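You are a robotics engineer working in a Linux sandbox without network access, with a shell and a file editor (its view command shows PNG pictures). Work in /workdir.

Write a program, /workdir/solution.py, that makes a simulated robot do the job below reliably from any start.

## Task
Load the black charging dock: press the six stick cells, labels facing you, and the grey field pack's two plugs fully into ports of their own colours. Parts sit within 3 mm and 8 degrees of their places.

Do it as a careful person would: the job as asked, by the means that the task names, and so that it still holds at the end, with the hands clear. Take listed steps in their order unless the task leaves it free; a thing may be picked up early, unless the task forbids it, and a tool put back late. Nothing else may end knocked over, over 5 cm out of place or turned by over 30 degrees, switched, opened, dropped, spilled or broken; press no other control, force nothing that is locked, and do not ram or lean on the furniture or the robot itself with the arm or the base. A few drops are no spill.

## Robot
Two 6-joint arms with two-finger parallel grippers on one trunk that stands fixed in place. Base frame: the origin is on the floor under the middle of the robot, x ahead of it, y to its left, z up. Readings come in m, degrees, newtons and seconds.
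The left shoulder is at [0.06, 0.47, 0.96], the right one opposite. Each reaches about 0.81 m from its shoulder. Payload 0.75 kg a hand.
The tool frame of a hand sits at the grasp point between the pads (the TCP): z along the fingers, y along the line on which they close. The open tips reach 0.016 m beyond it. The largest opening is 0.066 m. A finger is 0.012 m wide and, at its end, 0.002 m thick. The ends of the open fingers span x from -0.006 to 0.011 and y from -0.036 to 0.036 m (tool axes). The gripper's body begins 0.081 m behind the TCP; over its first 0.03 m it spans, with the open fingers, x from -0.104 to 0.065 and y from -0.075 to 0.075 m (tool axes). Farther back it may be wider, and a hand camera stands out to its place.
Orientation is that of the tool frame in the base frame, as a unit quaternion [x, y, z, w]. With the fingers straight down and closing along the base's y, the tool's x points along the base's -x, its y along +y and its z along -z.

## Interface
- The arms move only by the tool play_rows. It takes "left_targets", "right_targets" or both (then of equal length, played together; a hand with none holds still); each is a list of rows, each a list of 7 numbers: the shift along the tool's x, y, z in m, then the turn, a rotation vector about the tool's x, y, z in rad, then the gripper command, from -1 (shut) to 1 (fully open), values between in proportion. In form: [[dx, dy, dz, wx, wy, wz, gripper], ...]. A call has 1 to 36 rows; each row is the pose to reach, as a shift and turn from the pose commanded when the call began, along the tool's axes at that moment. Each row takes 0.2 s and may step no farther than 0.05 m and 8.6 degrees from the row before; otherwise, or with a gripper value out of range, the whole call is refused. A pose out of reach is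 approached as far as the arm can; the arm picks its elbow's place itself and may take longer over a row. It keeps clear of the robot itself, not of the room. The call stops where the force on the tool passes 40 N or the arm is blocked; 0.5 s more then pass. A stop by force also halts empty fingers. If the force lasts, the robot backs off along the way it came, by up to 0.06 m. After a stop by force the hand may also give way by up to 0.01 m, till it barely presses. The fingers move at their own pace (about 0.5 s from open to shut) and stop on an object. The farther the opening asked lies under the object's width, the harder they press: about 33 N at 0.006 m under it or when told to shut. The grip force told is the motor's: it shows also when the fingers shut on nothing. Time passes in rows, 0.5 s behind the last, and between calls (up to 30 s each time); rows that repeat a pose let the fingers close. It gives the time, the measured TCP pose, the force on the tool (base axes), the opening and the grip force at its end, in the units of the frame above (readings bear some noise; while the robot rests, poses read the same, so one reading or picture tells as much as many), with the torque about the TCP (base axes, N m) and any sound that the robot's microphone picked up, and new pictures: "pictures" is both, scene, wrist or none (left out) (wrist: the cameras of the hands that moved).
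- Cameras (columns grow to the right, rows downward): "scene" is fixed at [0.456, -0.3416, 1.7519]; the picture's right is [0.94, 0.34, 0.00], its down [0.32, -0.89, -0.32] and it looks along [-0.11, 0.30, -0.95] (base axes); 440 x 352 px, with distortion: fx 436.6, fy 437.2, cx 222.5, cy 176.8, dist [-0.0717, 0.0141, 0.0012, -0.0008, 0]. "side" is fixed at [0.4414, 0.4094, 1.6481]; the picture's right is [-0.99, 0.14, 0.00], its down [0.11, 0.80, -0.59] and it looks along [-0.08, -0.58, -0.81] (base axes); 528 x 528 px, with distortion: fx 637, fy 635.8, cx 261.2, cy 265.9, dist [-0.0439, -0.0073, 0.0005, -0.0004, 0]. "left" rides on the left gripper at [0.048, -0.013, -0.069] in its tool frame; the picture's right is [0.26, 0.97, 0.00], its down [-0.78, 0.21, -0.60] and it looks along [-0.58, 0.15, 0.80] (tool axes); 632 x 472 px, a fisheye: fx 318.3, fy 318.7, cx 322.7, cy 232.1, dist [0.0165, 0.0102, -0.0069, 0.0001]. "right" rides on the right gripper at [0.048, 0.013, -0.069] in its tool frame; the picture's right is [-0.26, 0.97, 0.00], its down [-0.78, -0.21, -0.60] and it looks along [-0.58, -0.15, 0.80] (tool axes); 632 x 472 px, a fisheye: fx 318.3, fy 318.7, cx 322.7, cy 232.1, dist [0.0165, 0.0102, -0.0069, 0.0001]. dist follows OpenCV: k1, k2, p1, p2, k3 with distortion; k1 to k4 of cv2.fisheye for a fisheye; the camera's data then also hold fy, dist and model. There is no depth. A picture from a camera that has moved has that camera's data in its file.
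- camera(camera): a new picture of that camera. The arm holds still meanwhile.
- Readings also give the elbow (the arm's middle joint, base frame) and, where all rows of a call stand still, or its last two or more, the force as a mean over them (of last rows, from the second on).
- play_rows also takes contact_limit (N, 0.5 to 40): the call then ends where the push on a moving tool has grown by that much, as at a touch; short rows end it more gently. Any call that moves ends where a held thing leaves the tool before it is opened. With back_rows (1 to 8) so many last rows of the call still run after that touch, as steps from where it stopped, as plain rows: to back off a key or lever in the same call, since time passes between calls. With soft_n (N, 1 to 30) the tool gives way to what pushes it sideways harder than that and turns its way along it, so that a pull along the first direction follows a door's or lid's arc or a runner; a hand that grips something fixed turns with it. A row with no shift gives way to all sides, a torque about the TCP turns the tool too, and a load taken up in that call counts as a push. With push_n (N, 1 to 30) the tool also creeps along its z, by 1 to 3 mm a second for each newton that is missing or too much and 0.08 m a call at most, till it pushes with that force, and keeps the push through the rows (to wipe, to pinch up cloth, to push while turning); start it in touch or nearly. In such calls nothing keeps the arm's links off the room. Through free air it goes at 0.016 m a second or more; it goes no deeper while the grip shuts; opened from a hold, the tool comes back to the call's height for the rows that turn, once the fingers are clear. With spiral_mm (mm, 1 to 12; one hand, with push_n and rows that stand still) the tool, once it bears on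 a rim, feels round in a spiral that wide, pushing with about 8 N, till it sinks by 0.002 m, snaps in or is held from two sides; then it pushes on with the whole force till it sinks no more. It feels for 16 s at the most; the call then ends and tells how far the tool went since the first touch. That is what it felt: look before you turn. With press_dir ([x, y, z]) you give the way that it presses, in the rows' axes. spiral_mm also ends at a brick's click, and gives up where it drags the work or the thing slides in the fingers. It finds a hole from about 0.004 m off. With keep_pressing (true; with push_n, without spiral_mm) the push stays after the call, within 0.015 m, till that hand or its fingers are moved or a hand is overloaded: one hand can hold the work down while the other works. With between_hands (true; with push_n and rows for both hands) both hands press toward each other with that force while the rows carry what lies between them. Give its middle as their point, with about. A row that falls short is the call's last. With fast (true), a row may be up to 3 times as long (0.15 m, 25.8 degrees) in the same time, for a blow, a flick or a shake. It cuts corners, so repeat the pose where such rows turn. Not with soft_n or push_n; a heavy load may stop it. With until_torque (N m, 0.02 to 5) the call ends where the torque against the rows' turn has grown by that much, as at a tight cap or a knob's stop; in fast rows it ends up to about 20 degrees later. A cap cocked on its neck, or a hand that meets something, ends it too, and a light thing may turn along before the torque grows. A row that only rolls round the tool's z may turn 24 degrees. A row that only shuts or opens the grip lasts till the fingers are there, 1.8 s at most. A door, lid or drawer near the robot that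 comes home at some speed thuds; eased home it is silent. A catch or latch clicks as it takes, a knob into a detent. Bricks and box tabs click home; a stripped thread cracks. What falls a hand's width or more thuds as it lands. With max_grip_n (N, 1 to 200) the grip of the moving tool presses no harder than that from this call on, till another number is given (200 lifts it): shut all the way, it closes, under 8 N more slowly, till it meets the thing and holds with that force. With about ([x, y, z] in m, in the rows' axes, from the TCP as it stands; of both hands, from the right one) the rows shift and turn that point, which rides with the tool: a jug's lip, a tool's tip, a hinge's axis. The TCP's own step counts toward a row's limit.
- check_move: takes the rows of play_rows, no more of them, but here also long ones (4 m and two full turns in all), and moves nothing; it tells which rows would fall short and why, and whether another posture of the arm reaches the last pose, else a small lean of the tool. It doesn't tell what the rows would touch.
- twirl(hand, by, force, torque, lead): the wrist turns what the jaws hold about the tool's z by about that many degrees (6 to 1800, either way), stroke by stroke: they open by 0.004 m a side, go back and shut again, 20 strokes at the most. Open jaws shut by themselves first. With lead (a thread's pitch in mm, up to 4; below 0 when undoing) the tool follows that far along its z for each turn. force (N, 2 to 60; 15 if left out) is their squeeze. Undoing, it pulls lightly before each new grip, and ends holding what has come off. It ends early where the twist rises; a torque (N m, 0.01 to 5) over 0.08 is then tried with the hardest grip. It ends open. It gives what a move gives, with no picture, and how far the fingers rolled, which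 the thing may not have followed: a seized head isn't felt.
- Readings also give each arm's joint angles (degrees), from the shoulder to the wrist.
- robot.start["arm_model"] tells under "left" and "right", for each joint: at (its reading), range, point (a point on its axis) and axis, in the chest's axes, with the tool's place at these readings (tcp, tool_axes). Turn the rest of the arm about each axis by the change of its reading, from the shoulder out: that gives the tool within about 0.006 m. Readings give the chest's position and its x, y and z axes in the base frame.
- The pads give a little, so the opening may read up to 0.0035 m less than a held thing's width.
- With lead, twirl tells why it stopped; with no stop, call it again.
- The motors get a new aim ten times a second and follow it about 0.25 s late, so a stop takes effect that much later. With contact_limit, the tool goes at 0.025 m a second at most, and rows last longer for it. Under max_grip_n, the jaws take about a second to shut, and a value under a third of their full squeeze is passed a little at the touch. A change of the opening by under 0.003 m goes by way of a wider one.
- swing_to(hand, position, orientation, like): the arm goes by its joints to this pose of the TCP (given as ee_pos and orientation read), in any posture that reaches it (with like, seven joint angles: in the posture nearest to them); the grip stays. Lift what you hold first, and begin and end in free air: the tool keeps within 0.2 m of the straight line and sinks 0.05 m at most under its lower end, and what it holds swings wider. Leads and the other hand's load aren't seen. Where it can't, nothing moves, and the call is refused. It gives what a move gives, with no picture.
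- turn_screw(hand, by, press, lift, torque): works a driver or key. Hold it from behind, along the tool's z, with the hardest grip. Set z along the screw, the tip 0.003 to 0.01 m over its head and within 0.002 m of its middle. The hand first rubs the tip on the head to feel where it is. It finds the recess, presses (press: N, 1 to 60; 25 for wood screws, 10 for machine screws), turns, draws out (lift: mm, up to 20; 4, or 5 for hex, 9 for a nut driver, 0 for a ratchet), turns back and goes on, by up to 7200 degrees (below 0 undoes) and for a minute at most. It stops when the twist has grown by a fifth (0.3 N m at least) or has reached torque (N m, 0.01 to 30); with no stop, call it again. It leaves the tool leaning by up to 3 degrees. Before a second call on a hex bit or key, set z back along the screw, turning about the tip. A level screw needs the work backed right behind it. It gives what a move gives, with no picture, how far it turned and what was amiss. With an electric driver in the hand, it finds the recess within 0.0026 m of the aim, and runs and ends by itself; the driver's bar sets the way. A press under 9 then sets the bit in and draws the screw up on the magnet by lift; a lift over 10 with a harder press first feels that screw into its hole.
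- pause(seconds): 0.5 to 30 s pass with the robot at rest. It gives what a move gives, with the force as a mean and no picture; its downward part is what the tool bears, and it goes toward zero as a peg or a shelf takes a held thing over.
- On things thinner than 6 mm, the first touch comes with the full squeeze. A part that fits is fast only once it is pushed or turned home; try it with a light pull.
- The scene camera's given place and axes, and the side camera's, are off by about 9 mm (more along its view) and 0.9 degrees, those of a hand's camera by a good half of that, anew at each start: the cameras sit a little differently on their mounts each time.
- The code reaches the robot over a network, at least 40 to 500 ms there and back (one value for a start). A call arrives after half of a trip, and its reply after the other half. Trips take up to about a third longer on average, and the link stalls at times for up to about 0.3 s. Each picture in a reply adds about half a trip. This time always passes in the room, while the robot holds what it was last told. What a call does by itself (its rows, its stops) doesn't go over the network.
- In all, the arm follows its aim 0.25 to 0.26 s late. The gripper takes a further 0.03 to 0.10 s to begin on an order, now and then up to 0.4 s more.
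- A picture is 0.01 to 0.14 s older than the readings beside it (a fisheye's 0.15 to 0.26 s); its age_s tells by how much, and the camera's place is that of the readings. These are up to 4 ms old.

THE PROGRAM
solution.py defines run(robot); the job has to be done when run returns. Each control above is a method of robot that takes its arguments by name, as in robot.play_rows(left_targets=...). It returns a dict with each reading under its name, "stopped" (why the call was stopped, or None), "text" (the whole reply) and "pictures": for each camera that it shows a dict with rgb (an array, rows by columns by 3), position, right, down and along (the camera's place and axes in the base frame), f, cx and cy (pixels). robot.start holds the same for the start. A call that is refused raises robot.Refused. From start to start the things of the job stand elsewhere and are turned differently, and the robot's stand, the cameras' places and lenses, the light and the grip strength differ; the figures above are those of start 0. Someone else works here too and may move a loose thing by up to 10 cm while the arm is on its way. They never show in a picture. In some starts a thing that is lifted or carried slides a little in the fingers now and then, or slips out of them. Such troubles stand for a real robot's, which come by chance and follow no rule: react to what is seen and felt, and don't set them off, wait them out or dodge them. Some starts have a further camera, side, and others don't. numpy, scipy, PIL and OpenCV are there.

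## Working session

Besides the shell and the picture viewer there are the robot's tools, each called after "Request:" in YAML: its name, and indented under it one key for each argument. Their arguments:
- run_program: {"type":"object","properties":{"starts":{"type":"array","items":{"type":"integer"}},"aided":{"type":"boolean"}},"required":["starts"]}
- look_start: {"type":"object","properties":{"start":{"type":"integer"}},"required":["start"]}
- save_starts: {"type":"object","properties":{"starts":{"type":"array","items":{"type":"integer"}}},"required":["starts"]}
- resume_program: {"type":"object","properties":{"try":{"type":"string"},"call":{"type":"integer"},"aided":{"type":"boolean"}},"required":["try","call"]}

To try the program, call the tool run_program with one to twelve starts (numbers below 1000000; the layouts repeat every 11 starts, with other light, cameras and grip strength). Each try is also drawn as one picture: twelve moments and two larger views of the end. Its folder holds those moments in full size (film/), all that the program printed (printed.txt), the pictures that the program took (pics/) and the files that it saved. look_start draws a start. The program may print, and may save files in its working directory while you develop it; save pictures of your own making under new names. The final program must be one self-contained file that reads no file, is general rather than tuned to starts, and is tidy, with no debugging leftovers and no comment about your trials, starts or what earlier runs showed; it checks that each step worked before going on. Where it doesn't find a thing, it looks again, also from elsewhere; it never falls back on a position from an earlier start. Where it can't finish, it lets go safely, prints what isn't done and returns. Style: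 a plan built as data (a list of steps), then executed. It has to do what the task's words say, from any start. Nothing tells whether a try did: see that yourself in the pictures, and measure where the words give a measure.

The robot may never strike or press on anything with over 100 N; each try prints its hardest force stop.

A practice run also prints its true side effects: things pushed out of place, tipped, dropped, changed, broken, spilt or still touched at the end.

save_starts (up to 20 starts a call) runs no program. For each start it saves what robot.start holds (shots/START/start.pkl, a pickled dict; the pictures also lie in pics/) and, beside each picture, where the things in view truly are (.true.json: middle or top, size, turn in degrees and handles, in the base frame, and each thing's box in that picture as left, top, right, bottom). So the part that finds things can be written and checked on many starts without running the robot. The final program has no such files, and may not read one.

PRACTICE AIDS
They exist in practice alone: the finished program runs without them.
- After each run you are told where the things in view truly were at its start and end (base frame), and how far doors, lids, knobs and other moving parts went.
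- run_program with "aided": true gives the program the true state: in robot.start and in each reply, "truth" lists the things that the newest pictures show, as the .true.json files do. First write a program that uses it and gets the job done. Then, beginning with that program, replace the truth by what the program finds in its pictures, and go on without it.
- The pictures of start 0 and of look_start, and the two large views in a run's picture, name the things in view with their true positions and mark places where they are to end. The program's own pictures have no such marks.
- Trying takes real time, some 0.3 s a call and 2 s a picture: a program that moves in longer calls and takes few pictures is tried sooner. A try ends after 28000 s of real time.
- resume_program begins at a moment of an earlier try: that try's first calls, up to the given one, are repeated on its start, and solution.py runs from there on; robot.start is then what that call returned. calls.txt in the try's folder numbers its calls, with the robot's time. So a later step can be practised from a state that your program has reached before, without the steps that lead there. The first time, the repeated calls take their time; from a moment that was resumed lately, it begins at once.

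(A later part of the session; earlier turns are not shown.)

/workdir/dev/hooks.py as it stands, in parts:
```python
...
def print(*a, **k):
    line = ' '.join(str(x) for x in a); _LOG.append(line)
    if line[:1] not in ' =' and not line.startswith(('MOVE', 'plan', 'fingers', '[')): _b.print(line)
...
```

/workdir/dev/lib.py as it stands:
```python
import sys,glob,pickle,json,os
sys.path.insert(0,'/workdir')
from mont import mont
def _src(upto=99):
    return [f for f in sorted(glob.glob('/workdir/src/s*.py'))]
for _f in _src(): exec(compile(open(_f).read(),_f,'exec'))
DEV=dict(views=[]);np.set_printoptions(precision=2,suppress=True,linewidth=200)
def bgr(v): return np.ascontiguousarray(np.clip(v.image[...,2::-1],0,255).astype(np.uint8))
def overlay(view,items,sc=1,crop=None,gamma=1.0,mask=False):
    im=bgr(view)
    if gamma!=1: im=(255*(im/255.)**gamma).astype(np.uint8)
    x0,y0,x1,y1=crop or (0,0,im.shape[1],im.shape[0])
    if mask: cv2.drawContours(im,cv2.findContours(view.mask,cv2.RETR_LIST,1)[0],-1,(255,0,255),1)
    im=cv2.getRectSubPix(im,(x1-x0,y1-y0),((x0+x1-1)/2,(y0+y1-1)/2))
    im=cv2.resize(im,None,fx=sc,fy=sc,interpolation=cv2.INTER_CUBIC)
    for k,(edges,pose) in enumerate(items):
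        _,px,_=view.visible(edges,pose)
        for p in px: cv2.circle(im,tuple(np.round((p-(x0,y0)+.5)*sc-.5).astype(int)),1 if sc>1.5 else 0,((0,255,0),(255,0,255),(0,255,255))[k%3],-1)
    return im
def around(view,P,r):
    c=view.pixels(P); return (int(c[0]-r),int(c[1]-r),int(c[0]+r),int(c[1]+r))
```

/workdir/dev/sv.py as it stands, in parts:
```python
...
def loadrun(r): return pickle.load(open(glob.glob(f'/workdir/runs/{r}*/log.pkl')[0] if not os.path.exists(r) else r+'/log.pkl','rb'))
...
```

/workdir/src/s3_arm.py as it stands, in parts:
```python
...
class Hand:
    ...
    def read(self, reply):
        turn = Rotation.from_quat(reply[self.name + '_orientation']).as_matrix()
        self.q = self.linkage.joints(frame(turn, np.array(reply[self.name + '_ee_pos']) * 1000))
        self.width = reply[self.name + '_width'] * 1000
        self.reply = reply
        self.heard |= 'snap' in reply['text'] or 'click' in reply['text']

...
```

```bash
cd /workdir; cat src/s8_steps.py src/s9_plan.py; cat dev/hooks.py
```

```text
# ---------------------------------------------------------------- taking and inserting

SHOULDER = np.radians([0, 1, 0, 0, 0, 0])


def confirm(bench, part, hand):
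    """See whether a part is still about where it was, and refine its pose."""
    view, held_fast = bench.look(hand), part.site and part in bench.cells
    pose, share = bench.refit(part, [view], part.pose, (0.02, 0.02, 0.04, 0.6, 0.6, 1.0) if held_fast else (0.06, 0.06, 0.08, 1.5, 1.5, 0.7))
    print('    confirm', round(share, 2), untwist(inverse(part.pose) @ pose))  # DEV
    if share < 0.45:
        moved = bench.refit(part, [view], part.pose, (0.1, 0.1, 0.15, 4, 4, 2))
        print('    confirm wide', round(moved[1], 2), untwist(inverse(part.pose) @ moved[0]))  # DEV
        pose, share = moved if moved[1] > 0.6 else (pose, share)
    found = share > (0.42 if part in bench.cells else 0.3)
    if found:
        part.pose = pose
    return found


def check_load(bench, hand):
    """See that the hand still holds its part; True if it has not slid since the last look."""
    before = hand.part.grasp
    if not bench.look(hand).holds:
        raise Setback(f'the {hand.part.name} is not seen in the hand')
    return np.linalg.norm((hand.part.grasp - before)[:3, 3]) < 2.5


def draw_back(hand, distance):
    hand.glide([hand.tool() @ shift(0, 0, -distance)], 16.0)


def close_in(hand, grasp, tool):
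    """Bring the open fingers to a tool pose that they are nearly at; False if they don't get there."""
    for allowed in (3, 3.5, 4.5):
        hand.play([hand.aim + SHOULDER * np.degrees(hand.steer(grasp.pad, carry(tool, grasp.pad), 2))] * 2)
        print('    grasp error', untwist(inverse(tool) @ hand.tool())[3:])  # DEV
        if np.linalg.norm((hand.tool() - tool)[:3, 3]) < allowed:
            return True
        hand.glide([shift(0, 0, 7) @ tool, shift(0, 0, 3) @ tool])
    return False


def come_near(bench, part, hand, grasp):
    """Open the fingers for a grasp and come along them to a little way before it."""
    hand.opening, tool = grasp.width + grasp.gap, part.pose @ grasp.tool
    bench.travel(hand, tool @ shift(0, 0, -part.back_off))
    if part.back_off > 30:
        hand.glide([tool @ shift(0, 0, -30)], 16.0)


def lift(hand, part, grasp):
    rise = 15 + (part.site.clear if part.site else 15)
    hand.part, hand.pad, part.site = part, grasp.pad, None
    part.grasp = inverse(hand.tool() @ hand.mount()) @ part.pose
    hand.glide([shift(0, 0, rise) @ hand.tool()])


def take(bench, part, hand, grasp):
    """Grasp a part and lift it clear."""
    def give_up(reason):
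        hand.grip(grasp.width + grasp.gap)
        draw_back(hand, part.back_off)
        part.lose(part.pose)
        raise Setback(reason)

    come_near(bench, part, hand, grasp)
    for back in (12, 0):
        if (back or part in bench.plugs or not part.site) and not confirm(bench, part, hand):
            give_up(f'the {part.name} is not where it was')
        dip = bench.dip(part.pose @ grasp.tool, hand.opening)
        tool = shift(0, 0, max(0, dip - 0.7)) @ part.pose @ grasp.tool
        if dip > 7 or hand.slack(tool) < 2 or bench.clearance(hand, tool, hand.opening, but=part) < -2:
            give_up(f'the {part.name} has moved out of reach')
        hand.glide([shift(0, 0, 2) @ tool @ shift(0, 0, -back)])
    if not close_in(hand, grasp, tool):
        give_up(f'the hand did not get to the {part.name}')
    hand.grip(0)
    print('    width', hand.width)  # DEV
    if not grasp.width - 3 < hand.width < grasp.width + 1:
        give_up(f'the fingers missed the {part.name}')
    lift(hand, part, grasp)
    check_load(bench, hand)


def draw_out(bench, plug, hand, grasp, goal):
    """Pinch a loose plug's lead and lead the plug to where there is more room."""
    plug.drawn, tool = plug.drawn + 1, plug.pose @ grasp.tool
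    come_near(bench, plug, hand, grasp)
    bench.look(hand)
    hand.glide([shift(0, 0, 2) @ tool])
    close_in(hand, grasp, tool)
    hand.grip(0)
    print('    width', hand.width)  # DEV
    lift(hand, plug, grasp)
    lay_down(bench, hand, goal)


def can_insert(bench, hand, seat):
    """Whether the hand has reach and room at a seat, holding its part as it does."""
    tool = hand.carrying_to(seat)
    return all(hand.slack(pose) > 2 and bench.clearance(hand, pose, hand.width + 2) > -1.5
               for pose in (tool, shift(0, 0, 30) @ tool))


def hover(bench, hand, site, turn):
    """Hold the part's nose just over a site's hole, starting anew whenever it slides in the fingers."""
    for _ in range(5):
        seat = bench.seat(site, turn)
        if not can_insert(bench, hand, seat):
            break
        over = hand.carrying_to(seat @ shift(0, 0, site.clear + 20))
        if np.linalg.norm((over - hand.tool())[:3, 3]) > 30 or np.abs(hand.joints(over) - hand.q).max() > 0.15 or not hand.in_step:
            bench.travel(hand, over)
            if not check_load(bench, hand):
                continue
        mouth = hand.joints(hand.carrying_to(seat @ shift(0, 0, site.catch)))
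        floor = hand.tool(mouth)[2, 3] - site.catch + site.clear
        hand.go([hand.raised(hand.q, floor + 14)] + [hand.raised(mouth, floor + 14)] * 2 + [hand.raised(mouth, floor + 3.5)], 5.0)
        if check_load(bench, hand):
            return bench.seat(site, turn)
    raise Setback(f'the {hand.part.name} lies badly in the hand')


def feel_for_hole(hand, site, seat, start):
    """Set the nose lightly on the rim, start mm ahead of the hole, and wag it back, then forward, until it is in."""
    nose, mouth = hand.nose(), carry(seat, (0, 0, site.catch))
    sideways = unit(hand.tool()[:3, 1] * (1, 1, 0))
    axes = np.array([np.cross(sideways, Z), sideways, Z])
    way = np.degrees(hand.steer(nose, mouth + start * axes[0]))
    hand.play([hand.aim + SHOULDER * (way + 0.3)] * 3, 1.5)
    slopes, strains = hand.levers(nose)
    supple = np.diag([1, 0, 1, 1, 1, 1]) @ strains          # the shoulder sticks too much for fine moves
    steps, strains = supple @ np.linalg.inv(slopes @ supple) @ axes[:2].T, strains @ axes.T
    rest, origin = hand.aim, axes[:2] @ (carry(hand.tool(), nose) - mouth)
    sweep = iter(start + np.r_[np.arange(0, -2.6, -0.5), np.arange(-2.6, 3.3, 0.45)])
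    pull, drags, push, rim, goal = 0, {1: 0.7, -1: -0.7}, 1.0, -np.inf, None
    for side in itertools.cycle((1, -1)):
        x, y, z = axes @ (carry(hand.tool(), nose) - mouth)
        print('    feel', np.array([x, y, z]), np.degrees(hand.q - hand.aim), goal, round(pull, 1), round(drags[-side], 1), push)  # DEV
        rim = max(rim, z)
        if hand.heard or z < np.clip(rim, 0.5, 1.0) - 2:
            return True
        if z < np.clip(rim, -0.5, 0.6) - 0.55:
            push, pull, drags[side], goal = push + 1, 0, 0.6 * side, (x, y + 0.5 * side)
        else:
            if goal:
                pull = np.clip(pull + 0.3 * (goal[0] - x), -3, 3)
                drags[-side] = np.clip(drags[-side] + 0.35 * (goal[1] - y), -3.5, 3.5)
            goal = next(sweep, None), 0.9 * side
        if goal[0] is None or abs(x - start) > 5 or abs(y) > 4 or z > 4 or push > 7 or not hand.in_step:
            return False
        strain = strains @ (pull, drags[side], -push)
        aim = rest + steps @ (goal - origin) + strain
        aim[1] = hand.q[1] + strain[1]
        hand.play([aim] * 2)


def press(hand, site, seat):
    """Push the held part straight down until it snaps in, or sits in the rack; its height over the seat."""
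    lowest, hardest = (0.8, 6 if hand.part.kind in HUE else 9) if site.on == 'rack' else (-1.5, 17)
    entry, (_, strains) = carry(inverse(seat), hand.load()[:3, 3]), hand.levers(hand.nose())
    for force in itertools.count(2):
        place = carry(inverse(seat), hand.load()[:3, 3])
        print('    press', place, np.degrees(hand.q - hand.aim), force - 1)  # DEV
        if hand.heard or place[2] < lowest or force > hardest or np.linalg.norm((place - entry)[:2]) > 3 or not hand.in_step:
            return place[2]
        upright = hand.joints(hand.carrying_to(seat @ shift(*entry[:2], place[2])))
        hand.play([upright - hand.SAG + hand.DRAG * (0, 1, 0, 0, 0, 0) - strains @ Z * force])


def release(bench, hand, latched=False):
    """Open the fingers and draw back; a loose plug gets all the room there is, or its lead would drag it along."""
    part, tool, gap = hand.part, hand.tool(), LEAVING_GAP + 0.5
    if part in bench.plugs and not latched:
        room = {gap: bench.clearance(hand, tool, hand.width + gap, but=part) for gap in (gap, 8, 16, 28, 40)}
        gap = max(wide for wide in room if room[wide] >= min(3, room[gap] - 0.3))
    hand.grip(max(hand.width, 5.5) + gap)
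    hand.part, part.grasp, distance = None, None, part.back_off
    aside = shift(*30 * unit(tool[:3, 0] * (1, 1, 0)) + 6 * Z) @ tool
    if gap > 20 and hand.slack(aside) > 6 and bench.clearance(hand, aside, but=part) > 4:
        hand.glide([aside])
        distance -= 25
    draw_back(hand, distance)


def straighten(hand, pose):
    """Ease the push and stand the held part upright at a pose."""
    hand.play([hand.q - hand.SAG + 0.8 * SHOULDER] * 2)
    pinch = carry(inverse(hand.mount() @ hand.part.grasp), hand.pad)
    hand.steer(hand.pad, carry(pose, pinch), 2)


def check_seat(bench, part, site, turn, views, height):
    """See that a part sits in a site; it was left at about this height over the seat."""
    seat = bench.seat(site, turn)
    fits = [bench.refit(part, views, seat @ shift(0, 0, z), (0.04, 0.04, 0.04, 0.4, 0.4, 1.2), pivot=4)
            for z in span(0, max(height, 3), 3)]
    part.pose, share = max(fits, key=lambda found: found[1])
    print('    seated', part.name, site.name, round(share, 2), untwist(inverse(seat) @ part.pose)[3:], round(lean_of(part.pose), 1))  # DEV
    if share < 0.4 or (part.pose - seat)[2, 3] > sitting_height(site):
        part.lose(seat)
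        raise Setback(f'the {part.name} does not sit in {site.name}')
    part.site, part.turn = site, turn


def correct_depth(hand, rise):
    """A nose that stops short of the snap bears on the rim: it is higher, and nearer to the camera, than it looked."""
    sight = hand.part.grasp[:3, 3]
    fall = (hand.tool() @ hand.mount())[2, :3] @ sight
    hand.part.grasp = shift(*sight * min(rise, 4) / min(fall, -30)) @ hand.part.grasp


def insert(bench, hand, site, turn):
    """Carry the held part to a site, press it home, let go and see that it sits there."""
    part = hand.part
    for start in (-0.6, -1.6, 0, -2.2, 0.6):
        seat, hand.heard = hover(bench, hand, site, turn), False
        if feel_for_hole(hand, site, seat, start - 0.6 * (part in bench.plugs)):
            height = press(hand, site, seat)
            if hand.heard or height < (sitting_height(site) if site.on == 'rack' else 1):
                part.pose = seat @ shift(0, 0, max(height, 0) * (site.on == 'rack'))
                straighten(hand, part.pose)
                release(bench, hand, site.on == 'dock')
                if part in bench.plugs and site.on == 'rack':
                    return part.lose(seat)          # its lead tilts it, so it is studied anew
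                return check_seat(bench, part, site, turn, [bench.look(hand)], height)
            if site.on == 'dock' and height < site.catch:
                correct_depth(hand, site.catch - height)
        hand.glide([shift(0, 0, 8) @ hand.carrying_to(seat @ shift(0, 0, site.clear))])
    raise Setback(f'the {part.name} found no way into {site.name}')


def let_fall(bench, hand):
    part, pose = hand.part, hand.load()
    release(bench, hand)
    part.lose(pose)
    hand.go([hand.raised(hand.q, 130)])


def lay_down(bench, hand, pose):
    """Bring the tool down to a pose just over the table and let go there."""
    bench.travel(hand, shift(0, 0, 20) @ pose)
    hand.glide([pose])
    let_fall(bench, hand)


def resting_place(bench, hand):
    """A tool pose that holds its part just over a free piece of the table."""
    body = hand.part.box.moved(hand.mount() @ hand.part.grasp).skin(10)
    near = open_place(bench, hand.part, hand.load()[:3, 3])[:2] if hand.part in bench.plugs else (-185, 80)
    places = sorted(grid((-185, -160, -80), range(-60, 391, 15)), key=lambda place: np.linalg.norm(place - near))
    for place, tilt, heading in itertools.product(places, (10, 30), (0, -45, 45, -90, 90)):
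        pose = tilted(heading, tilt)
        points = carry(pose, np.vstack([body, hand_points(round(hand.width))]))
        pose[:3, 3] = *place - carry(pose, body).mean(0)[:2], 3 - points[:, 2].min()
        if hand.slack(pose) > 10 and gaps(points + pose[:3, 3], bench.boxes() + bench.UNSEEN).min() > 15:
            return pose
    return hand.tool()


def free_hand(bench, hand):
    """After a setback, bring a held part to any site that it can still reach, or else put it down."""
    if hand.holds():
        spots = [spot for spot in bench.free_spots(hand.part) if can_insert(bench, hand, bench.seat(*spot))]
        for spot in spots[:1] + spots[1:][-1:]:
            try:
                if hand.holds():
                    insert(bench, hand, *spot)
            except Setback as setback:
                print(f'Setback: {setback}.')
    if hand.holds():
        lay_down(bench, hand, resting_place(bench, hand))
    elif hand.part:
        let_fall(bench, hand)


def make_move(bench, move):
    """Carry out a move; True if the part now sits where the plan expects it."""
    DEV['tag'] = getattr(move, 'site', None) and move.site.name or 'pull'; checkpoint(bench, move); print('== ', move.part.name, DEV['tag'], 'call', DEV['n'], move.hand.name, 'side', move.grasp.side, 'tilt', round(180 - lean_of(move.grasp.tool)), move.grasp.pad[2], move.grasp.gap, 'hazard', round(hazard(bench, move.part, move.grasp), 2), 't', move.hand.reply['time_s'])  # DEV
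    part, hand, grasp = move[:3]
    tool = part.pose @ grasp.tool
    try:
        if isinstance(move, Pull):
            draw_out(bench, *move)
        else:
            take(bench, part, hand, grasp)
            if move.site.on == 'table':
                lay_down(bench, hand, hand.carrying_to(bench.seat(move.site, move.turn)))
            else:
                insert(bench, hand, move.site, move.turn)
    except Setback as setback:
        print(f'Setback: {setback}.')
        part.failures.append(tool)
        free_hand(bench, hand)
        return False
    return part.site is not None


def waiting(parts):
    return [part for part in parts if part.pose is not None and not part.docked()]


def load_cells(bench):
    """Dock the cells, looking and planning anew after each setback."""
    for _ in range(12):
        for cell in bench.cells:
            if cell.pose is None:
                seek(bench, cell)
        moves = Planner(bench, waiting(bench.cells)).solve() if waiting(bench.cells) else []
        if not moves:
            return
        for move in moves:
            if not make_move(bench, move):
                break


def load_plugs(bench):
    """Dock the plugs, looking and planning anew before each move, since it shifts the leads."""
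    vain_looks = 0
    for _ in range(18):
        if all(plug.docked() for plug in bench.plugs) or vain_looks == 3:
            return
        find_plugs(bench)
        moves = plug_move(bench, waiting(bench.plugs)) if waiting(bench.plugs) else []
        if moves:
            make_move(bench, moves[0])
        else:
            vain_looks += 1


# ---------------------------------------------------------------- the job

def calibrate(bench):
    for hand in bench.hands:
        for sights in SURVEYS:
            if survey(bench, hand, sights):
                break
    if not bench.rack_found:
        raise Setback('the rack was not found')


def inspect(bench, parts):
    """Look at docked parts from the front; False if one does not sit in its port after all."""
    parts, views = [part for part in parts if part.docked()], []
    for part in sorted(parts, key=lambda part: part.site.place[1]):
        middle = carry(part.pose, (0, 0, 15))
        if not views or middle[1] > seen + 30:
            seen = middle[1] + 20
            views = glances(bench, middle + 20 * Y, [(-15, 55, 170), (15, 55, 170)])
        try:
            check_seat(bench, part, part.site, part.turn, views, 6)
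        except Setback as setback:
            print(f'Setback: {setback}.')
    return all(part.docked() for part in parts)


def dock(bench, parts, load):
    """Dock parts until a look at them shows that they have stayed in."""
    for _ in range(3):
        load(bench)
        if inspect(bench, parts):
            return


def dock_cells(bench):
    dock(bench, bench.cells, load_cells)


def dock_plugs(bench):
    dock(bench, bench.plugs, load_plugs)


def clear_hands(bench):
    for hand in sorted(bench.hands, key=lambda hand: hand is not bench.busy):
        free_hand(bench, hand)
        bench.park(hand)


PLAN = [('find the dock', find_dock),
        ('calibrate the hands', calibrate),
        ('read the ports', read_ports),
        ('read the rack', read_rack),
        ('dock the cells', dock_cells),
        ('dock the plugs', dock_plugs),
        ('make sure of the cells', dock_cells),
        ('clear the hands', clear_hands)]


def attempt(bench, name, step):
    """Run a step, once more if anything goes wrong; False if it fails both times."""
    for _ in range(2):
        try:
            step(bench)
            return True
        except Exception as trouble:
            print(f'Could not {name}: {trouble}.')
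            print('    ', __import__('traceback').format_exc())  # DEV
    return False


def run(robot):
    bench = Bench(robot)
    for name, step in PLAN:
        if not attempt(bench, name, step):
            attempt(bench, *PLAN[-1])
            break
    open_parts = [part.name for part in bench.cells + bench.plugs if not part.docked()]
    open_parts += ['cells'] * (not bench.cells)
    print('Not docked: ' + ', '.join(open_parts) + '.' if open_parts else 'All cells and plugs are docked.')


# ================= development hooks (not part of the final program)
import pickle, time as _time
np.set_printoptions(precision=2, suppress=True, linewidth=200)
DEV = dict(views=[], moves=[], n=0, tag='')
import builtins as _b
_LOG = []
def print(*a, **k):
    line = ' '.join(str(x) for x in a); _LOG.append(line)
    if line[:1] not in ' =' and not line.startswith(('MOVE', 'plan', 'fingers', '[')): _b.print(line)
def _pack(view):
    return dict(png=cv2.imencode('.png', view.image[..., :3].astype(np.uint8))[1], lens=view.lens, pose=view.pose.copy(),
                mask=cv2.imencode('.png', view.mask)[1], q=getattr(view, 'q', None))
_lock = Bench.lock
def _lock_hook(self, hand, view):
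    ok = _lock(self, hand, view)
    r = view.result
    e = dict(_pack(view), tag=DEV['tag'], hand=hand.name, ok=ok, call=getattr(view, 'call', -1), width=hand.width, mount=hand.mount(), state=self.calibration.state.copy(),
             items=[(t.edges.astype(np.float32), t.place(r.state)) for t in view.targets], aim=hand.aim.copy(), rack=self.rack())
    s = ''
    if hasattr(view, 'load'):
        e['load'] = view.load[0].astype(np.float32), view.load[1]
        s = f' load {view.load[2].hits}/{view.load[2].sought} {np.degrees(view.load[2].state[:3])}{view.load[2].state[3:]} at {untwist(view.pose @ view.load[1])[3:]}'
    print(f'  [v{len(DEV["views"])} c{e["call"]}] {hand.name} lock {ok} {r.hits.sum()}/{r.sought.sum()} {np.degrees(r.state[:3])}{r.state[3:6]}' + s)
    DEV['views'].append(e)
    return ok
Bench.lock = _lock_hook
_picture = Hand.picture
def _picture_hook(self):
    v = _picture(self); v.call = DEV['n']; return v
Hand.picture = _picture_hook
_play = Hand.play
def _play_hook(self, aims, pace=28.0, **o):
    q0, a0 = self.q.copy(), self.aim.copy()
    ok = _play(self, aims, pace, **o)
    DEV['moves'].append(dict(hand=self.name, q0=q0, aim0=a0, q=self.q.copy(), aim=self.aim.copy(), way=self.way.copy(), tag=DEV['tag'], ok=ok, n=DEV['n'], in_step=self.in_step))
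    return ok
Hand.play = _play_hook
class _Robot:
    def __init__(s, robot): s._r = robot
    def __getattr__(s, k):
        a = getattr(s._r, k)
        if not callable(a) or k == 'Refused': return a
        def call(**kw):
            DEV['n'] += 1
            r = a(**kw)
            if r.get('time_s', 0) > DEV.get('cap', 3300): raise RuntimeError('dev time cap')
            extra = [l for l in r['text'].split('\n') if not l.startswith(('time_s', 'left', 'right', 'chest', 'taken', 'truth', 'pictures', 'stops so far'))] if k != 'camera' else []
            if r.get('stopped') or extra: print(f'  !! c{DEV["n"]} {k}', r.get('stopped'), [x[:200] for x in extra])
            if r.get('truth'): DEV['truth'] = r['truth']; DEV.setdefault('truths', []).append((DEV['n'], r['truth']))
            return r
        return call
_run = run
def run(robot):
    t = _time.process_time()
    try:
        _run(_Robot(robot))
    finally:
        print('calls', DEV['n'], 'views', len(DEV['views']), 'cpu', round(_time.process_time() - t), 'MB', __import__('resource').getrusage(0).ru_maxrss // 1024)
        pickle.dump(DEV, open('log.pkl', 'wb')); open('dev.txt', 'w').write('\n'.join(_LOG) + '\n')
_CK = []
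def checkpoint(bench, move):
    import io
    mine = {id(v): k for k, v in globals().items() if isinstance(v, type) and v.__module__ == Bench.__module__}
    class P(pickle.Pickler):
        def persistent_id(self, o):
            if isinstance(o, _Robot): return 'robot'
            if isinstance(o, View): return 'none'
            if isinstance(o, np.ndarray) and o.size > 100000: return 'none'
            if isinstance(o, type) and id(o) in mine: return 'cls:' + mine[id(o)]
            return None
    last, bench.last = getattr(bench, 'last', None), None
    f = io.BytesIO(); P(f).dump((bench, move)); bench.last = last
    _CK.append(dict(n=DEV['n'], data=f.getvalue(), ee=np.array([h.linkage.pose(h.q)[:3, 3] for h in bench.hands]), time=bench.hands[0].reply['time_s']))
    pickle.dump(_CK, open('ck2.pkl', 'wb'))
def load_checkpoint(d, robot):
    import io
    class U(pickle.Unpickler):
        def persistent_load(self, k):
            return robot if k == 'robot' else None if k == 'none' else globals()[k[4:]]
    bench, move = U(io.BytesIO(d['data'])).load()
    bench.views = []; bench.__dict__.setdefault('homes', {})
    for part in bench.cells + bench.plugs:
        part.edges, part.box, part.pinches, part.probes = SHAPES[part.kind]
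        part.__dict__.setdefault('lead', np.zeros((0, 3))); part.__dict__.setdefault('drawn', 0); part.back_off = 30 if part.kind in HUE else 70; part.failures = [f for f in part.failures if isinstance(f, np.ndarray)]
        if part.last_seen is not None and part.last_seen.ndim == 1: part.last_seen = None
    new = {s.name: s for s in PLUG_SITES}; bench.sites = [new.get(s.name, s) for s in bench.sites]
    for p in bench.plugs: p.site = p.site and new[p.site.name]
    if isinstance(move, Move): move = move._replace(site=new.get(move.site.name, move.site))
    return bench, move
def restore(robot):
    import glob
    ee = np.array([robot.start[n + '_ee_pos'] for n in ('right', 'left')]) * 1000
    best = None
    for f in sorted(glob.glob('/workdir/runs/*/ck2.pkl')):
        for d in pickle.load(open(f, 'rb')):
            miss = np.abs(d['ee'] - ee).sum()
            if best is None or miss < best[0] - 1e-6: best = miss, f, d
    print('restored', round(best[0], 2), best[1], best[2]['n']); DEV['n'] = best[2]['n']
    return load_checkpoint(best[2], robot)
```

```bash
cd /workdir; sed -n 526,700p runs/019_start80/dev.txt | cut -c1-260 | grep -v '^    feel' | tail -90; sed -n 1020,1040p runs/019_start80/calls.txt | cut -c1-300
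```

```text
==  white plug the narrow spare slot call 856 left side 180 tilt 55 15.0 10 hazard 0.6 t 2648.4
  [v187 c859] left lock False 13/17 [0.02 0.06 0.  ][-0.11 -0.24  0.58]
    confirm 0.67 [-0.   -0.07  0.06  1.1   0.15 -0.06]
  [v188 c861] left lock False 4/6 [ 0.01  0.05 -0.02][-0.07 -0.04  0.32]
    confirm 0.59 [ 0.02 -0.09  0.1   0.11 -0.32 -0.23]
    grasp error [-0.15 -0.25 -0.35]
    width 13.700000000000001
  [v189 c868] left lock True 14/17 [-0.01  0.1  -0.01][-0.31 -0.15  0.9 ] load [26]/[59] [-0.36  0.36 -0.27][0.92 0.27 0.15] at [-171.93  324.07   27.22]
  [v190 c871] left lock True 134/179 [-0.13 -0.1   0.07][0.05 0.91 0.16] load [39]/[62] [-0.18 -0.97 -0.17][1.54 0.13 0.95] at [-137.12  216.81   36.16]
  [v191 c873] left lock True 86/103 [-0.1   0.06 -0.01][ 0.15 -0.03  0.59] load [38]/[62] [-0.06 -1.24 -0.36][ 0.08  0.14 -0.11] at [-135.81  215.65   25.74]
  [v192 c901] left lock True 105/127 [-0.07 -0.07 -0.04][-0.17 -0.03  0.18] load [45]/[61] [-0.51 -0.25  0.45][-0.21  0.23 -0.22] at [-135.62  215.51   26.24]
  [v193 c931] left lock True 89/107 [-0.05  0.01  0.05][0.14 0.36 0.09] load [43]/[62] [-0.31 -1.45  0.17][-0.1   0.11 -0.09] at [-135.83  215.6    24.79]
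  [v194 c959] left lock True 118/144 [-0.03 -0.04  0.03][ 0.09  0.08 -0.05] load [47]/[61] [-0.69 -0.85  0.77][-0.13  0.12  0.16] at [-135.45  213.95   26.83]
  [v195 c987] left lock True 119/151 [ 0.   -0.    0.01][ 0.07  0.13 -0.11] load [44]/[61] [-0.57 -0.26  0.52][-0.15  0.15  0.12] at [-135.68  215.73   26.98]
    press [-0.7  -0.27 -0.71] [-0.1  -0.06  0.3   0.38 -0.22 -0.41] 1
  [v196 c1003] left lock True 114/151 [-0.04 -0.04  0.01][-0.23 -0.34  0.35]
  [v197 c1008] right lock True 135/155 [ 0.04 -0.06  0.01][-0.1   0.1  -0.18]
  [v198 c1013] left lock True 101/151 [-0.04  0.13 -0.09][-0.34 -0.16  0.88]
  [v199 c1015] left lock True 167/184 [-0.11  0.    0.05][0.14 0.24 0.57]
  [v200 c1019] right lock True 127/150 [-0.11  0.01  0.04][-0.16  0.09  0.88]
  [v201 c1021] right lock True 141/159 [-0.03  0.09 -0.38][-0.51 -0.44  1.62]
    pack [  4.67 284.98  -0.52   1.98] [  4.98 284.62  -0.31   1.98] 0.7015873015873015
    axes [0.56 0.41 0.37 0.36 0.32] [-135.59  215.35   40.21] [0.07 0.27 0.96]
    fit [0.67, 0.66, 0.31, 0.27, 0.21, 0.68]
    study white plug 0.67 0.0 (array([-134.71,  215.78,   16.36]), 2, -176)
plan 2 4.5
==  white plug the white port call 1021 right side 180 tilt 55 10.0 24 hazard 0.11 t 2945.8
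  [v202 c1024] right lock False 52/104 [-0.15  0.16 -0.15][-0.45  0.07  1.47]
    confirm 0.6 [ 0.02 -0.   -0.02  0.04 -0.25  0.03]
  [v203 c1026] right lock False 51/94 [-0.11  0.16 -0.15][-0.47 -0.38  1.32]
    confirm 0.62 [ 0.01  0.03 -0.02 -0.36  0.3   0.47]
    grasp error [ 0.29 -0.36  0.64]
  !! c1031 play_rows stopped in row 4 (right hand): the force on the tool passed its limit at 174 N (the readings are from after the stop); the commanded pose is now the measured one ['stopped in row 4 (right hand): the force on the tool passed its limit at 17
    width 14.0
  [v204 c1033] right lock True 75/117 [ 0.08 -0.15  0.03][-0.47  0.48  1.41] load [37]/[54] [0.09 1.08 0.24][ 0.45  0.12 -0.63] at [-134.06  213.9    31.6 ]
  [v205 c1037] right lock True 96/112 [ 0.23 -0.14 -0.14][-0.11 -0.89 -1.55] load [46]/[54] [-0.13  0.37  0.21][ 0.33  0.33 -0.55] at [ -3.81 180.07  39.45]
  [v206 c1039] right lock True 81/102 [ 0.02 -0.06 -0.14][-0.56 -0.32  0.01] load [43]/[54] [0.02 0.44 0.03][ 0.23  0.36 -0.36] at [ -0.25 179.36  27.48]
    press [0.28 0.25 3.53] [-0.03 -0.57 -0.12 -0.77  0.22 -0.19] 1
    press [ 0.17 -0.1   3.24] [ 0.03 -0.01 -0.69  0.74  0.69 -0.89] 2
    press [0.28 0.03 3.25] [ 0.1  -0.4  -0.39 -0.14  0.58 -0.22] 3
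    press [ 0.12 -0.01  3.11] [ 0.14 -0.57 -0.56 -0.55  0.68 -0.09] 4
    press [0.24 0.03 3.11] [ 0.14 -0.93 -0.52 -0.74  0.6   0.1 ] 5
    press [0.14 0.03 2.91] [ 0.13 -1.18 -0.61 -0.93  0.58  0.11] 6
    press [0.46 0.43 2.57] [ 0.12 -1.58 -0.45 -1.19  0.5   0.26] 7
    press [0.25 0.55 2.05] [ 0.11 -1.88 -0.39 -1.57  0.36  0.35] 8
    press [0.28 0.49 2.08] [ 0.08 -2.22 -0.51 -1.53  0.34  0.28] 9
    press [0.26 0.66 2.17] [ 0.09 -2.47 -0.67 -1.68  0.47  0.44] 10
    press [0.06 0.79 1.95] [ 0.06 -2.8  -0.53 -2.1   0.24  0.49] 11
    press [0.08 0.79 1.98] [ 0.05 -3.09 -0.69 -2.08  0.27  0.3 ] 12
    press [-0.01  0.83  2.09] [ 0.02 -3.41 -0.7  -2.26  0.18  0.46] 13
    press [-0.01  0.93  2.19] [ 0.01 -3.71 -0.74 -2.46  0.15  0.48] 14
    press [0.09 1.01 2.19] [ 0.02 -3.98 -0.85 -2.55  0.21  0.51] 15
  !! c1064 play_rows None ['heard: snap']
    press [-0.01  1.11  2.19] [ 0.   -4.27 -0.92 -2.73  0.18  0.51] 16
  [v207 c1070] right lock True 109/123 [-0.06  0.05  0.01][0.24 0.41 0.06]
    seated white plug the white port 0.57 [-0.09  0.05  1.38] 1.5
  [v208 c1073] right lock True 102/125 [ 0.27 -0.26 -0.24][-0.81 -0.96 -0.52]
  [v209 c1075] right lock True 110/115 [-0.    0.01  0.02][ 0.31  0.05 -0.18]
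    seated yellow plug the yellow port 0.79 [ 0.03  0.16 -0.2 ] 1.9
    seated white plug the white port 0.66 [-0.16 -0.14  2.13] 4.9
  [v210 c1077] right lock True 96/97 [ 0.03  0.06 -0.04][ 0.06 -0.16 -0.17]
  [v211 c1079] right lock True 115/122 [0.01 0.02 0.06][ 0.22  0.   -0.13]
    seated blue cell the blue port 1 0.86 [-0.1  -0.14 -0.05] 1.2
    seated red cell the red port 2 0.84 [-0.09 -0.25 -0.24] 0.4
    seated red cell the red port 3 0.89 [-0.22 -0.21  0.01] 0.9
  [v212 c1081] right lock True 106/119 [ 0.07 -0.06 -0.13][-0.27 -0.4  -0.3 ]
  [v213 c1083] right lock True 127/130 [ 0.04 -0.    0.03][ 0.24 -0.07 -0.33]
    seated blue cell the blue port 4 0.89 [-0.26 -0.17 -0.  ] 0.6
    seated blue cell the blue port 5 0.85 [-0.21  0.   -0.01] 1.0
    seated red cell the red port 6 0.88 [-0.17  0.08 -0.08] 0.9
All cells and plugs are docked.
calls 1084 views 214 cpu 573 MB 747
1020 2945.8 s play_rows
1021 2945.9 s camera
1022 2966.8 s play_rows
1023 2968.9 s play_rows
1024 2969.0 s camera
1025 2971.3 s play_rows
1026 2971.4 s camera
1027 2973.4 s play_rows
1028 2974.2 s play_rows
1029 2975.1 s play_rows
1030 2976.2 s play_rows
1031 2978.2 s play_rows
1032 2980.5 s play_rows
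1033 2980.7 s camera
1034 2982.7 s play_rows
1035 2983.6 s swing_to
1036 2988.7 s play_rows
1037 2988.8 s camera
1038 2994.0 s play_rows
1039 2994.1 s camera
1040 2995.5 s play_rows
```

```bash
cd /workdir; ls dev; cat dev/sv.py; cat dev/st.py; cat dev/pl.sh
```

```text
ba.py
ba2.py
base0.py
ck.py
e1.py
e17.py
e17b.py
e17c.py
e2.py
e3.py
ed1.py
f1.py
fv.py
geo.py
hooks.py
hu.py
k1.py
k2.py
kin0.py
leads.pkl
lh.py
lib.py
lo.py
lp.py
m1.py
m2.py
m3.py
mon.sh
ov.py
pc.py
pl.sh
ps.py
pt.py
pv.py
q1.py
q2.py
q3.py
q4.py
q5.py
q6.py
r1.py
r2.py
rs.py
show.py
st.py
sv.py
t1.py
t2.py
t3.py
t4.py
t5.py
t6.py
t7.py
t8.py
t9.py
tk.py
tr.py
why.py
why2.py
why3.py
x1.py
x2.py
x3.py
x4.py
x5.py
x6.py
yt.py
"""sv.py RUN cols scale idx[:x0,y0,x1,y1]... -> v/a.png  (idx suffix r = raw)"""
exec(open('/workdir/dev/lib.py').read())
def unpack(e):
    v=View(dict(e['lens'],rgb=cv2.imdecode(e['png'],1))); v.pose=e['pose']; v.mask=cv2.imdecode(e['mask'],0); v.q=e['q']; return v
def loadrun(r): return pickle.load(open(glob.glob(f'/workdir/runs/{r}*/log.pkl')[0] if not os.path.exists(r) else r+'/log.pkl','rb'))
if __name__=='__main__':
    D=loadrun(sys.argv[1]); ims=[];lab=[]
    for a in sys.argv[4:]:
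        t=a.split(':'); raw=t[0].endswith('r'); i=int(t[0].rstrip('r')); e=D['views'][i]; v=unpack(e); crop=tuple(map(int,t[1].split(','))) if len(t)>1 else None
        it=[] if raw else e['items']
        im=overlay(v,[(np.vstack([moved_edges(T,E.astype(float)) for E,T in it]),np.eye(4))] if it else [],float(sys.argv[3]),crop,.75,not raw)
        if 'load' in e and not raw:
            v.mask=v.rim; i2=overlay(v,[(e['load'][0][:0],np.eye(4)),(e['load'][0].astype(float),e['load'][1])],float(sys.argv[3]),crop,.75); m=(i2==(255,0,255)).all(2); im[m]=(0,255,255)
        ims.append(im); lab.append(f"{i} {e['hand']} {e['tag']}")
    mont(ims,int(sys.argv[2]),'/workdir/v/a.png',lab)
"""st.py cols RUN:stage[,stage..] : one top view (the steepest picture) of each find_plugs round, with traced leads"""
exec(open('/workdir/dev/ck.py').read())
ims=[];lab=[]
for a in sys.argv[2:]:
    r,ks=a.split(':'); D=loadrun(r)
    for k in (range(len(D['leads'])) if ks=='' else map(int,ks.split(','))):
        calls,poses,leads=D['leads'][k]
        E=[e for e in D['views'] if e['call'] in calls]
        e=max(E,key=lambda e:-e['pose'][2,2]-0.004*np.linalg.norm(e['pose'][:2,3]-(-110,250))); v=unpack(e)
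        xs,ys=np.meshgrid(np.arange(360,130,-.75),np.arange(30,-200,-.75)); P=np.stack([ys,xs,0*xs+15],-1)
        im=sample(v.image,v.project(P))[...,2::-1].astype(np.uint8).copy()
        def px(Q):
            eye=v.pose[:3,3]; Q=eye+(Q-eye)*((15-eye[2])/(Q[:,2]-eye[2]))[:,None]; return np.c_[(360-Q[:,1])/.75,(30-Q[:,0])/.75].round().astype(int)
        for l,c in zip(leads,((0,255,255),(255,255,0))):
            for q in px(l[::3]) if len(l) else []: cv2.circle(im,tuple(q),1,c,-1)
        ims.append(im); lab.append(f"{r[4:]} {k} "+' '.join('-' if T is None else str(round(lean_of(T))) for T in poses))
mont(ims,int(sys.argv[1]),'/workdir/v/a.png',lab)
#!/bin/sh
# plug part of the log
awk '/^Could not/{exit} /pack/{f=1} f' runs/$1/dev.txt | grep -v "feel\|press\|axes\|  pack\| fit \[" | sed -E 's/ +/ /g; s/\[ /[/g' | grep -v "lock True [0-9/]* \[[^]]*\]\[[^]]*\]$" | sed -E 's/lock (True|False) ([0-9/]*) \[[^]]*\]\[[^]]*\]/\1/' | grep -v "seated .* cell" | cut -c1-170
```

```bash
cd /workdir; cat > dev/m9.py <<'E'
exec(open('/workdir/dev/sv.py').read().split("if __name__")[0])
D=loadrun(sys.argv[1]); a,b=map(int,sys.argv[2:4])
for m in D['moves']:
    if a<=m['n']<=b: print(m['n'],m['hand'],np.degrees(m['q']).round(2),np.degrees(m['q']-m['aim']).round(2),m['ok'])
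E
python3 dev/m9.py 019_start80 1022 1037; python3 dev/sv.py 019_start80 2 1.2 202r 203r 204r 201r; ls runs/019_start80 runs/019_start80/film; cat runs/019_start80/printed.txt
```

```text
1022 right [ 70.91  30.53  85.22 -66.41  61.57 105.43] [-0.09  0.18  0.09  0.34  0.02 -0.07] True
1023 right [ 67.24  34.83  82.65 -67.9   57.98 105.26] [ 0.12  0.12  1.07  0.3  -0.08  0.31] True
1025 right [ 65.85  37.89  78.75 -67.38  58.47 102.71] [ 0.04  0.09  0.96  0.18 -0.46 -0.06] True
1027 right [ 65.57  40.32  76.91 -69.48  59.86 104.39] [ 0.13  0.07  1.19  0.24 -0.41 -0.06] True
1028 right [ 65.51  40.54  76.48 -70.08  60.24 104.39] [ 0.07  0.29  0.77  0.5   0.02 -0.05] True
1029 right [ 65.5   40.6   76.4  -70.07  60.24 104.36] [ 0.06  0.35  0.68  0.24  0.14 -0.09] True
1030 right [ 65.47  40.58  76.45 -69.53  60.04 104.24] [ 0.03  0.29  0.73  0.19 -0.23 -0.21] True
1031 right [ 65.44  40.31  77.09 -69.9   59.37 104.5 ] [0.   1.3  0.4  0.25 0.05 0.  ] False
1032 right [ 65.44  39.26  75.87 -68.11  60.75 101.5 ] [0.12 3.22 0.34 0.31 0.33 0.27] True
1034 right [ 65.4   34.18  75.48 -67.96  61.25 101.46] [0.08 3.1  0.21 0.4  0.5  0.1 ] True
1036 right [ 50.58  47.74  56.38 -57.33  53.61  81.34] [ 0.1   0.15  0.9   0.34  0.1  -0.12] True
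runs/019_start80:
calls.txt
ck2.pkl
dev.txt
film
film.png
log.pkl
pics
printed.txt
solution.py

runs/019_start80/film:
00_0s.png
01_58s.png
02_139s.png
03_221s.png
04_441s.png
05_674s.png
06_1069s.png
07_1411s.png
08_1754s.png
09_2063s.png
10_2543s.png
11_3076s.png
Setback: the red cell found no way into slot 2.
Setback: the red cell found no way into slot 2.
Setback: the blue cell is not where it was.
All cells and plugs are docked.
calls 1084 views 214 cpu 573 MB 747
```

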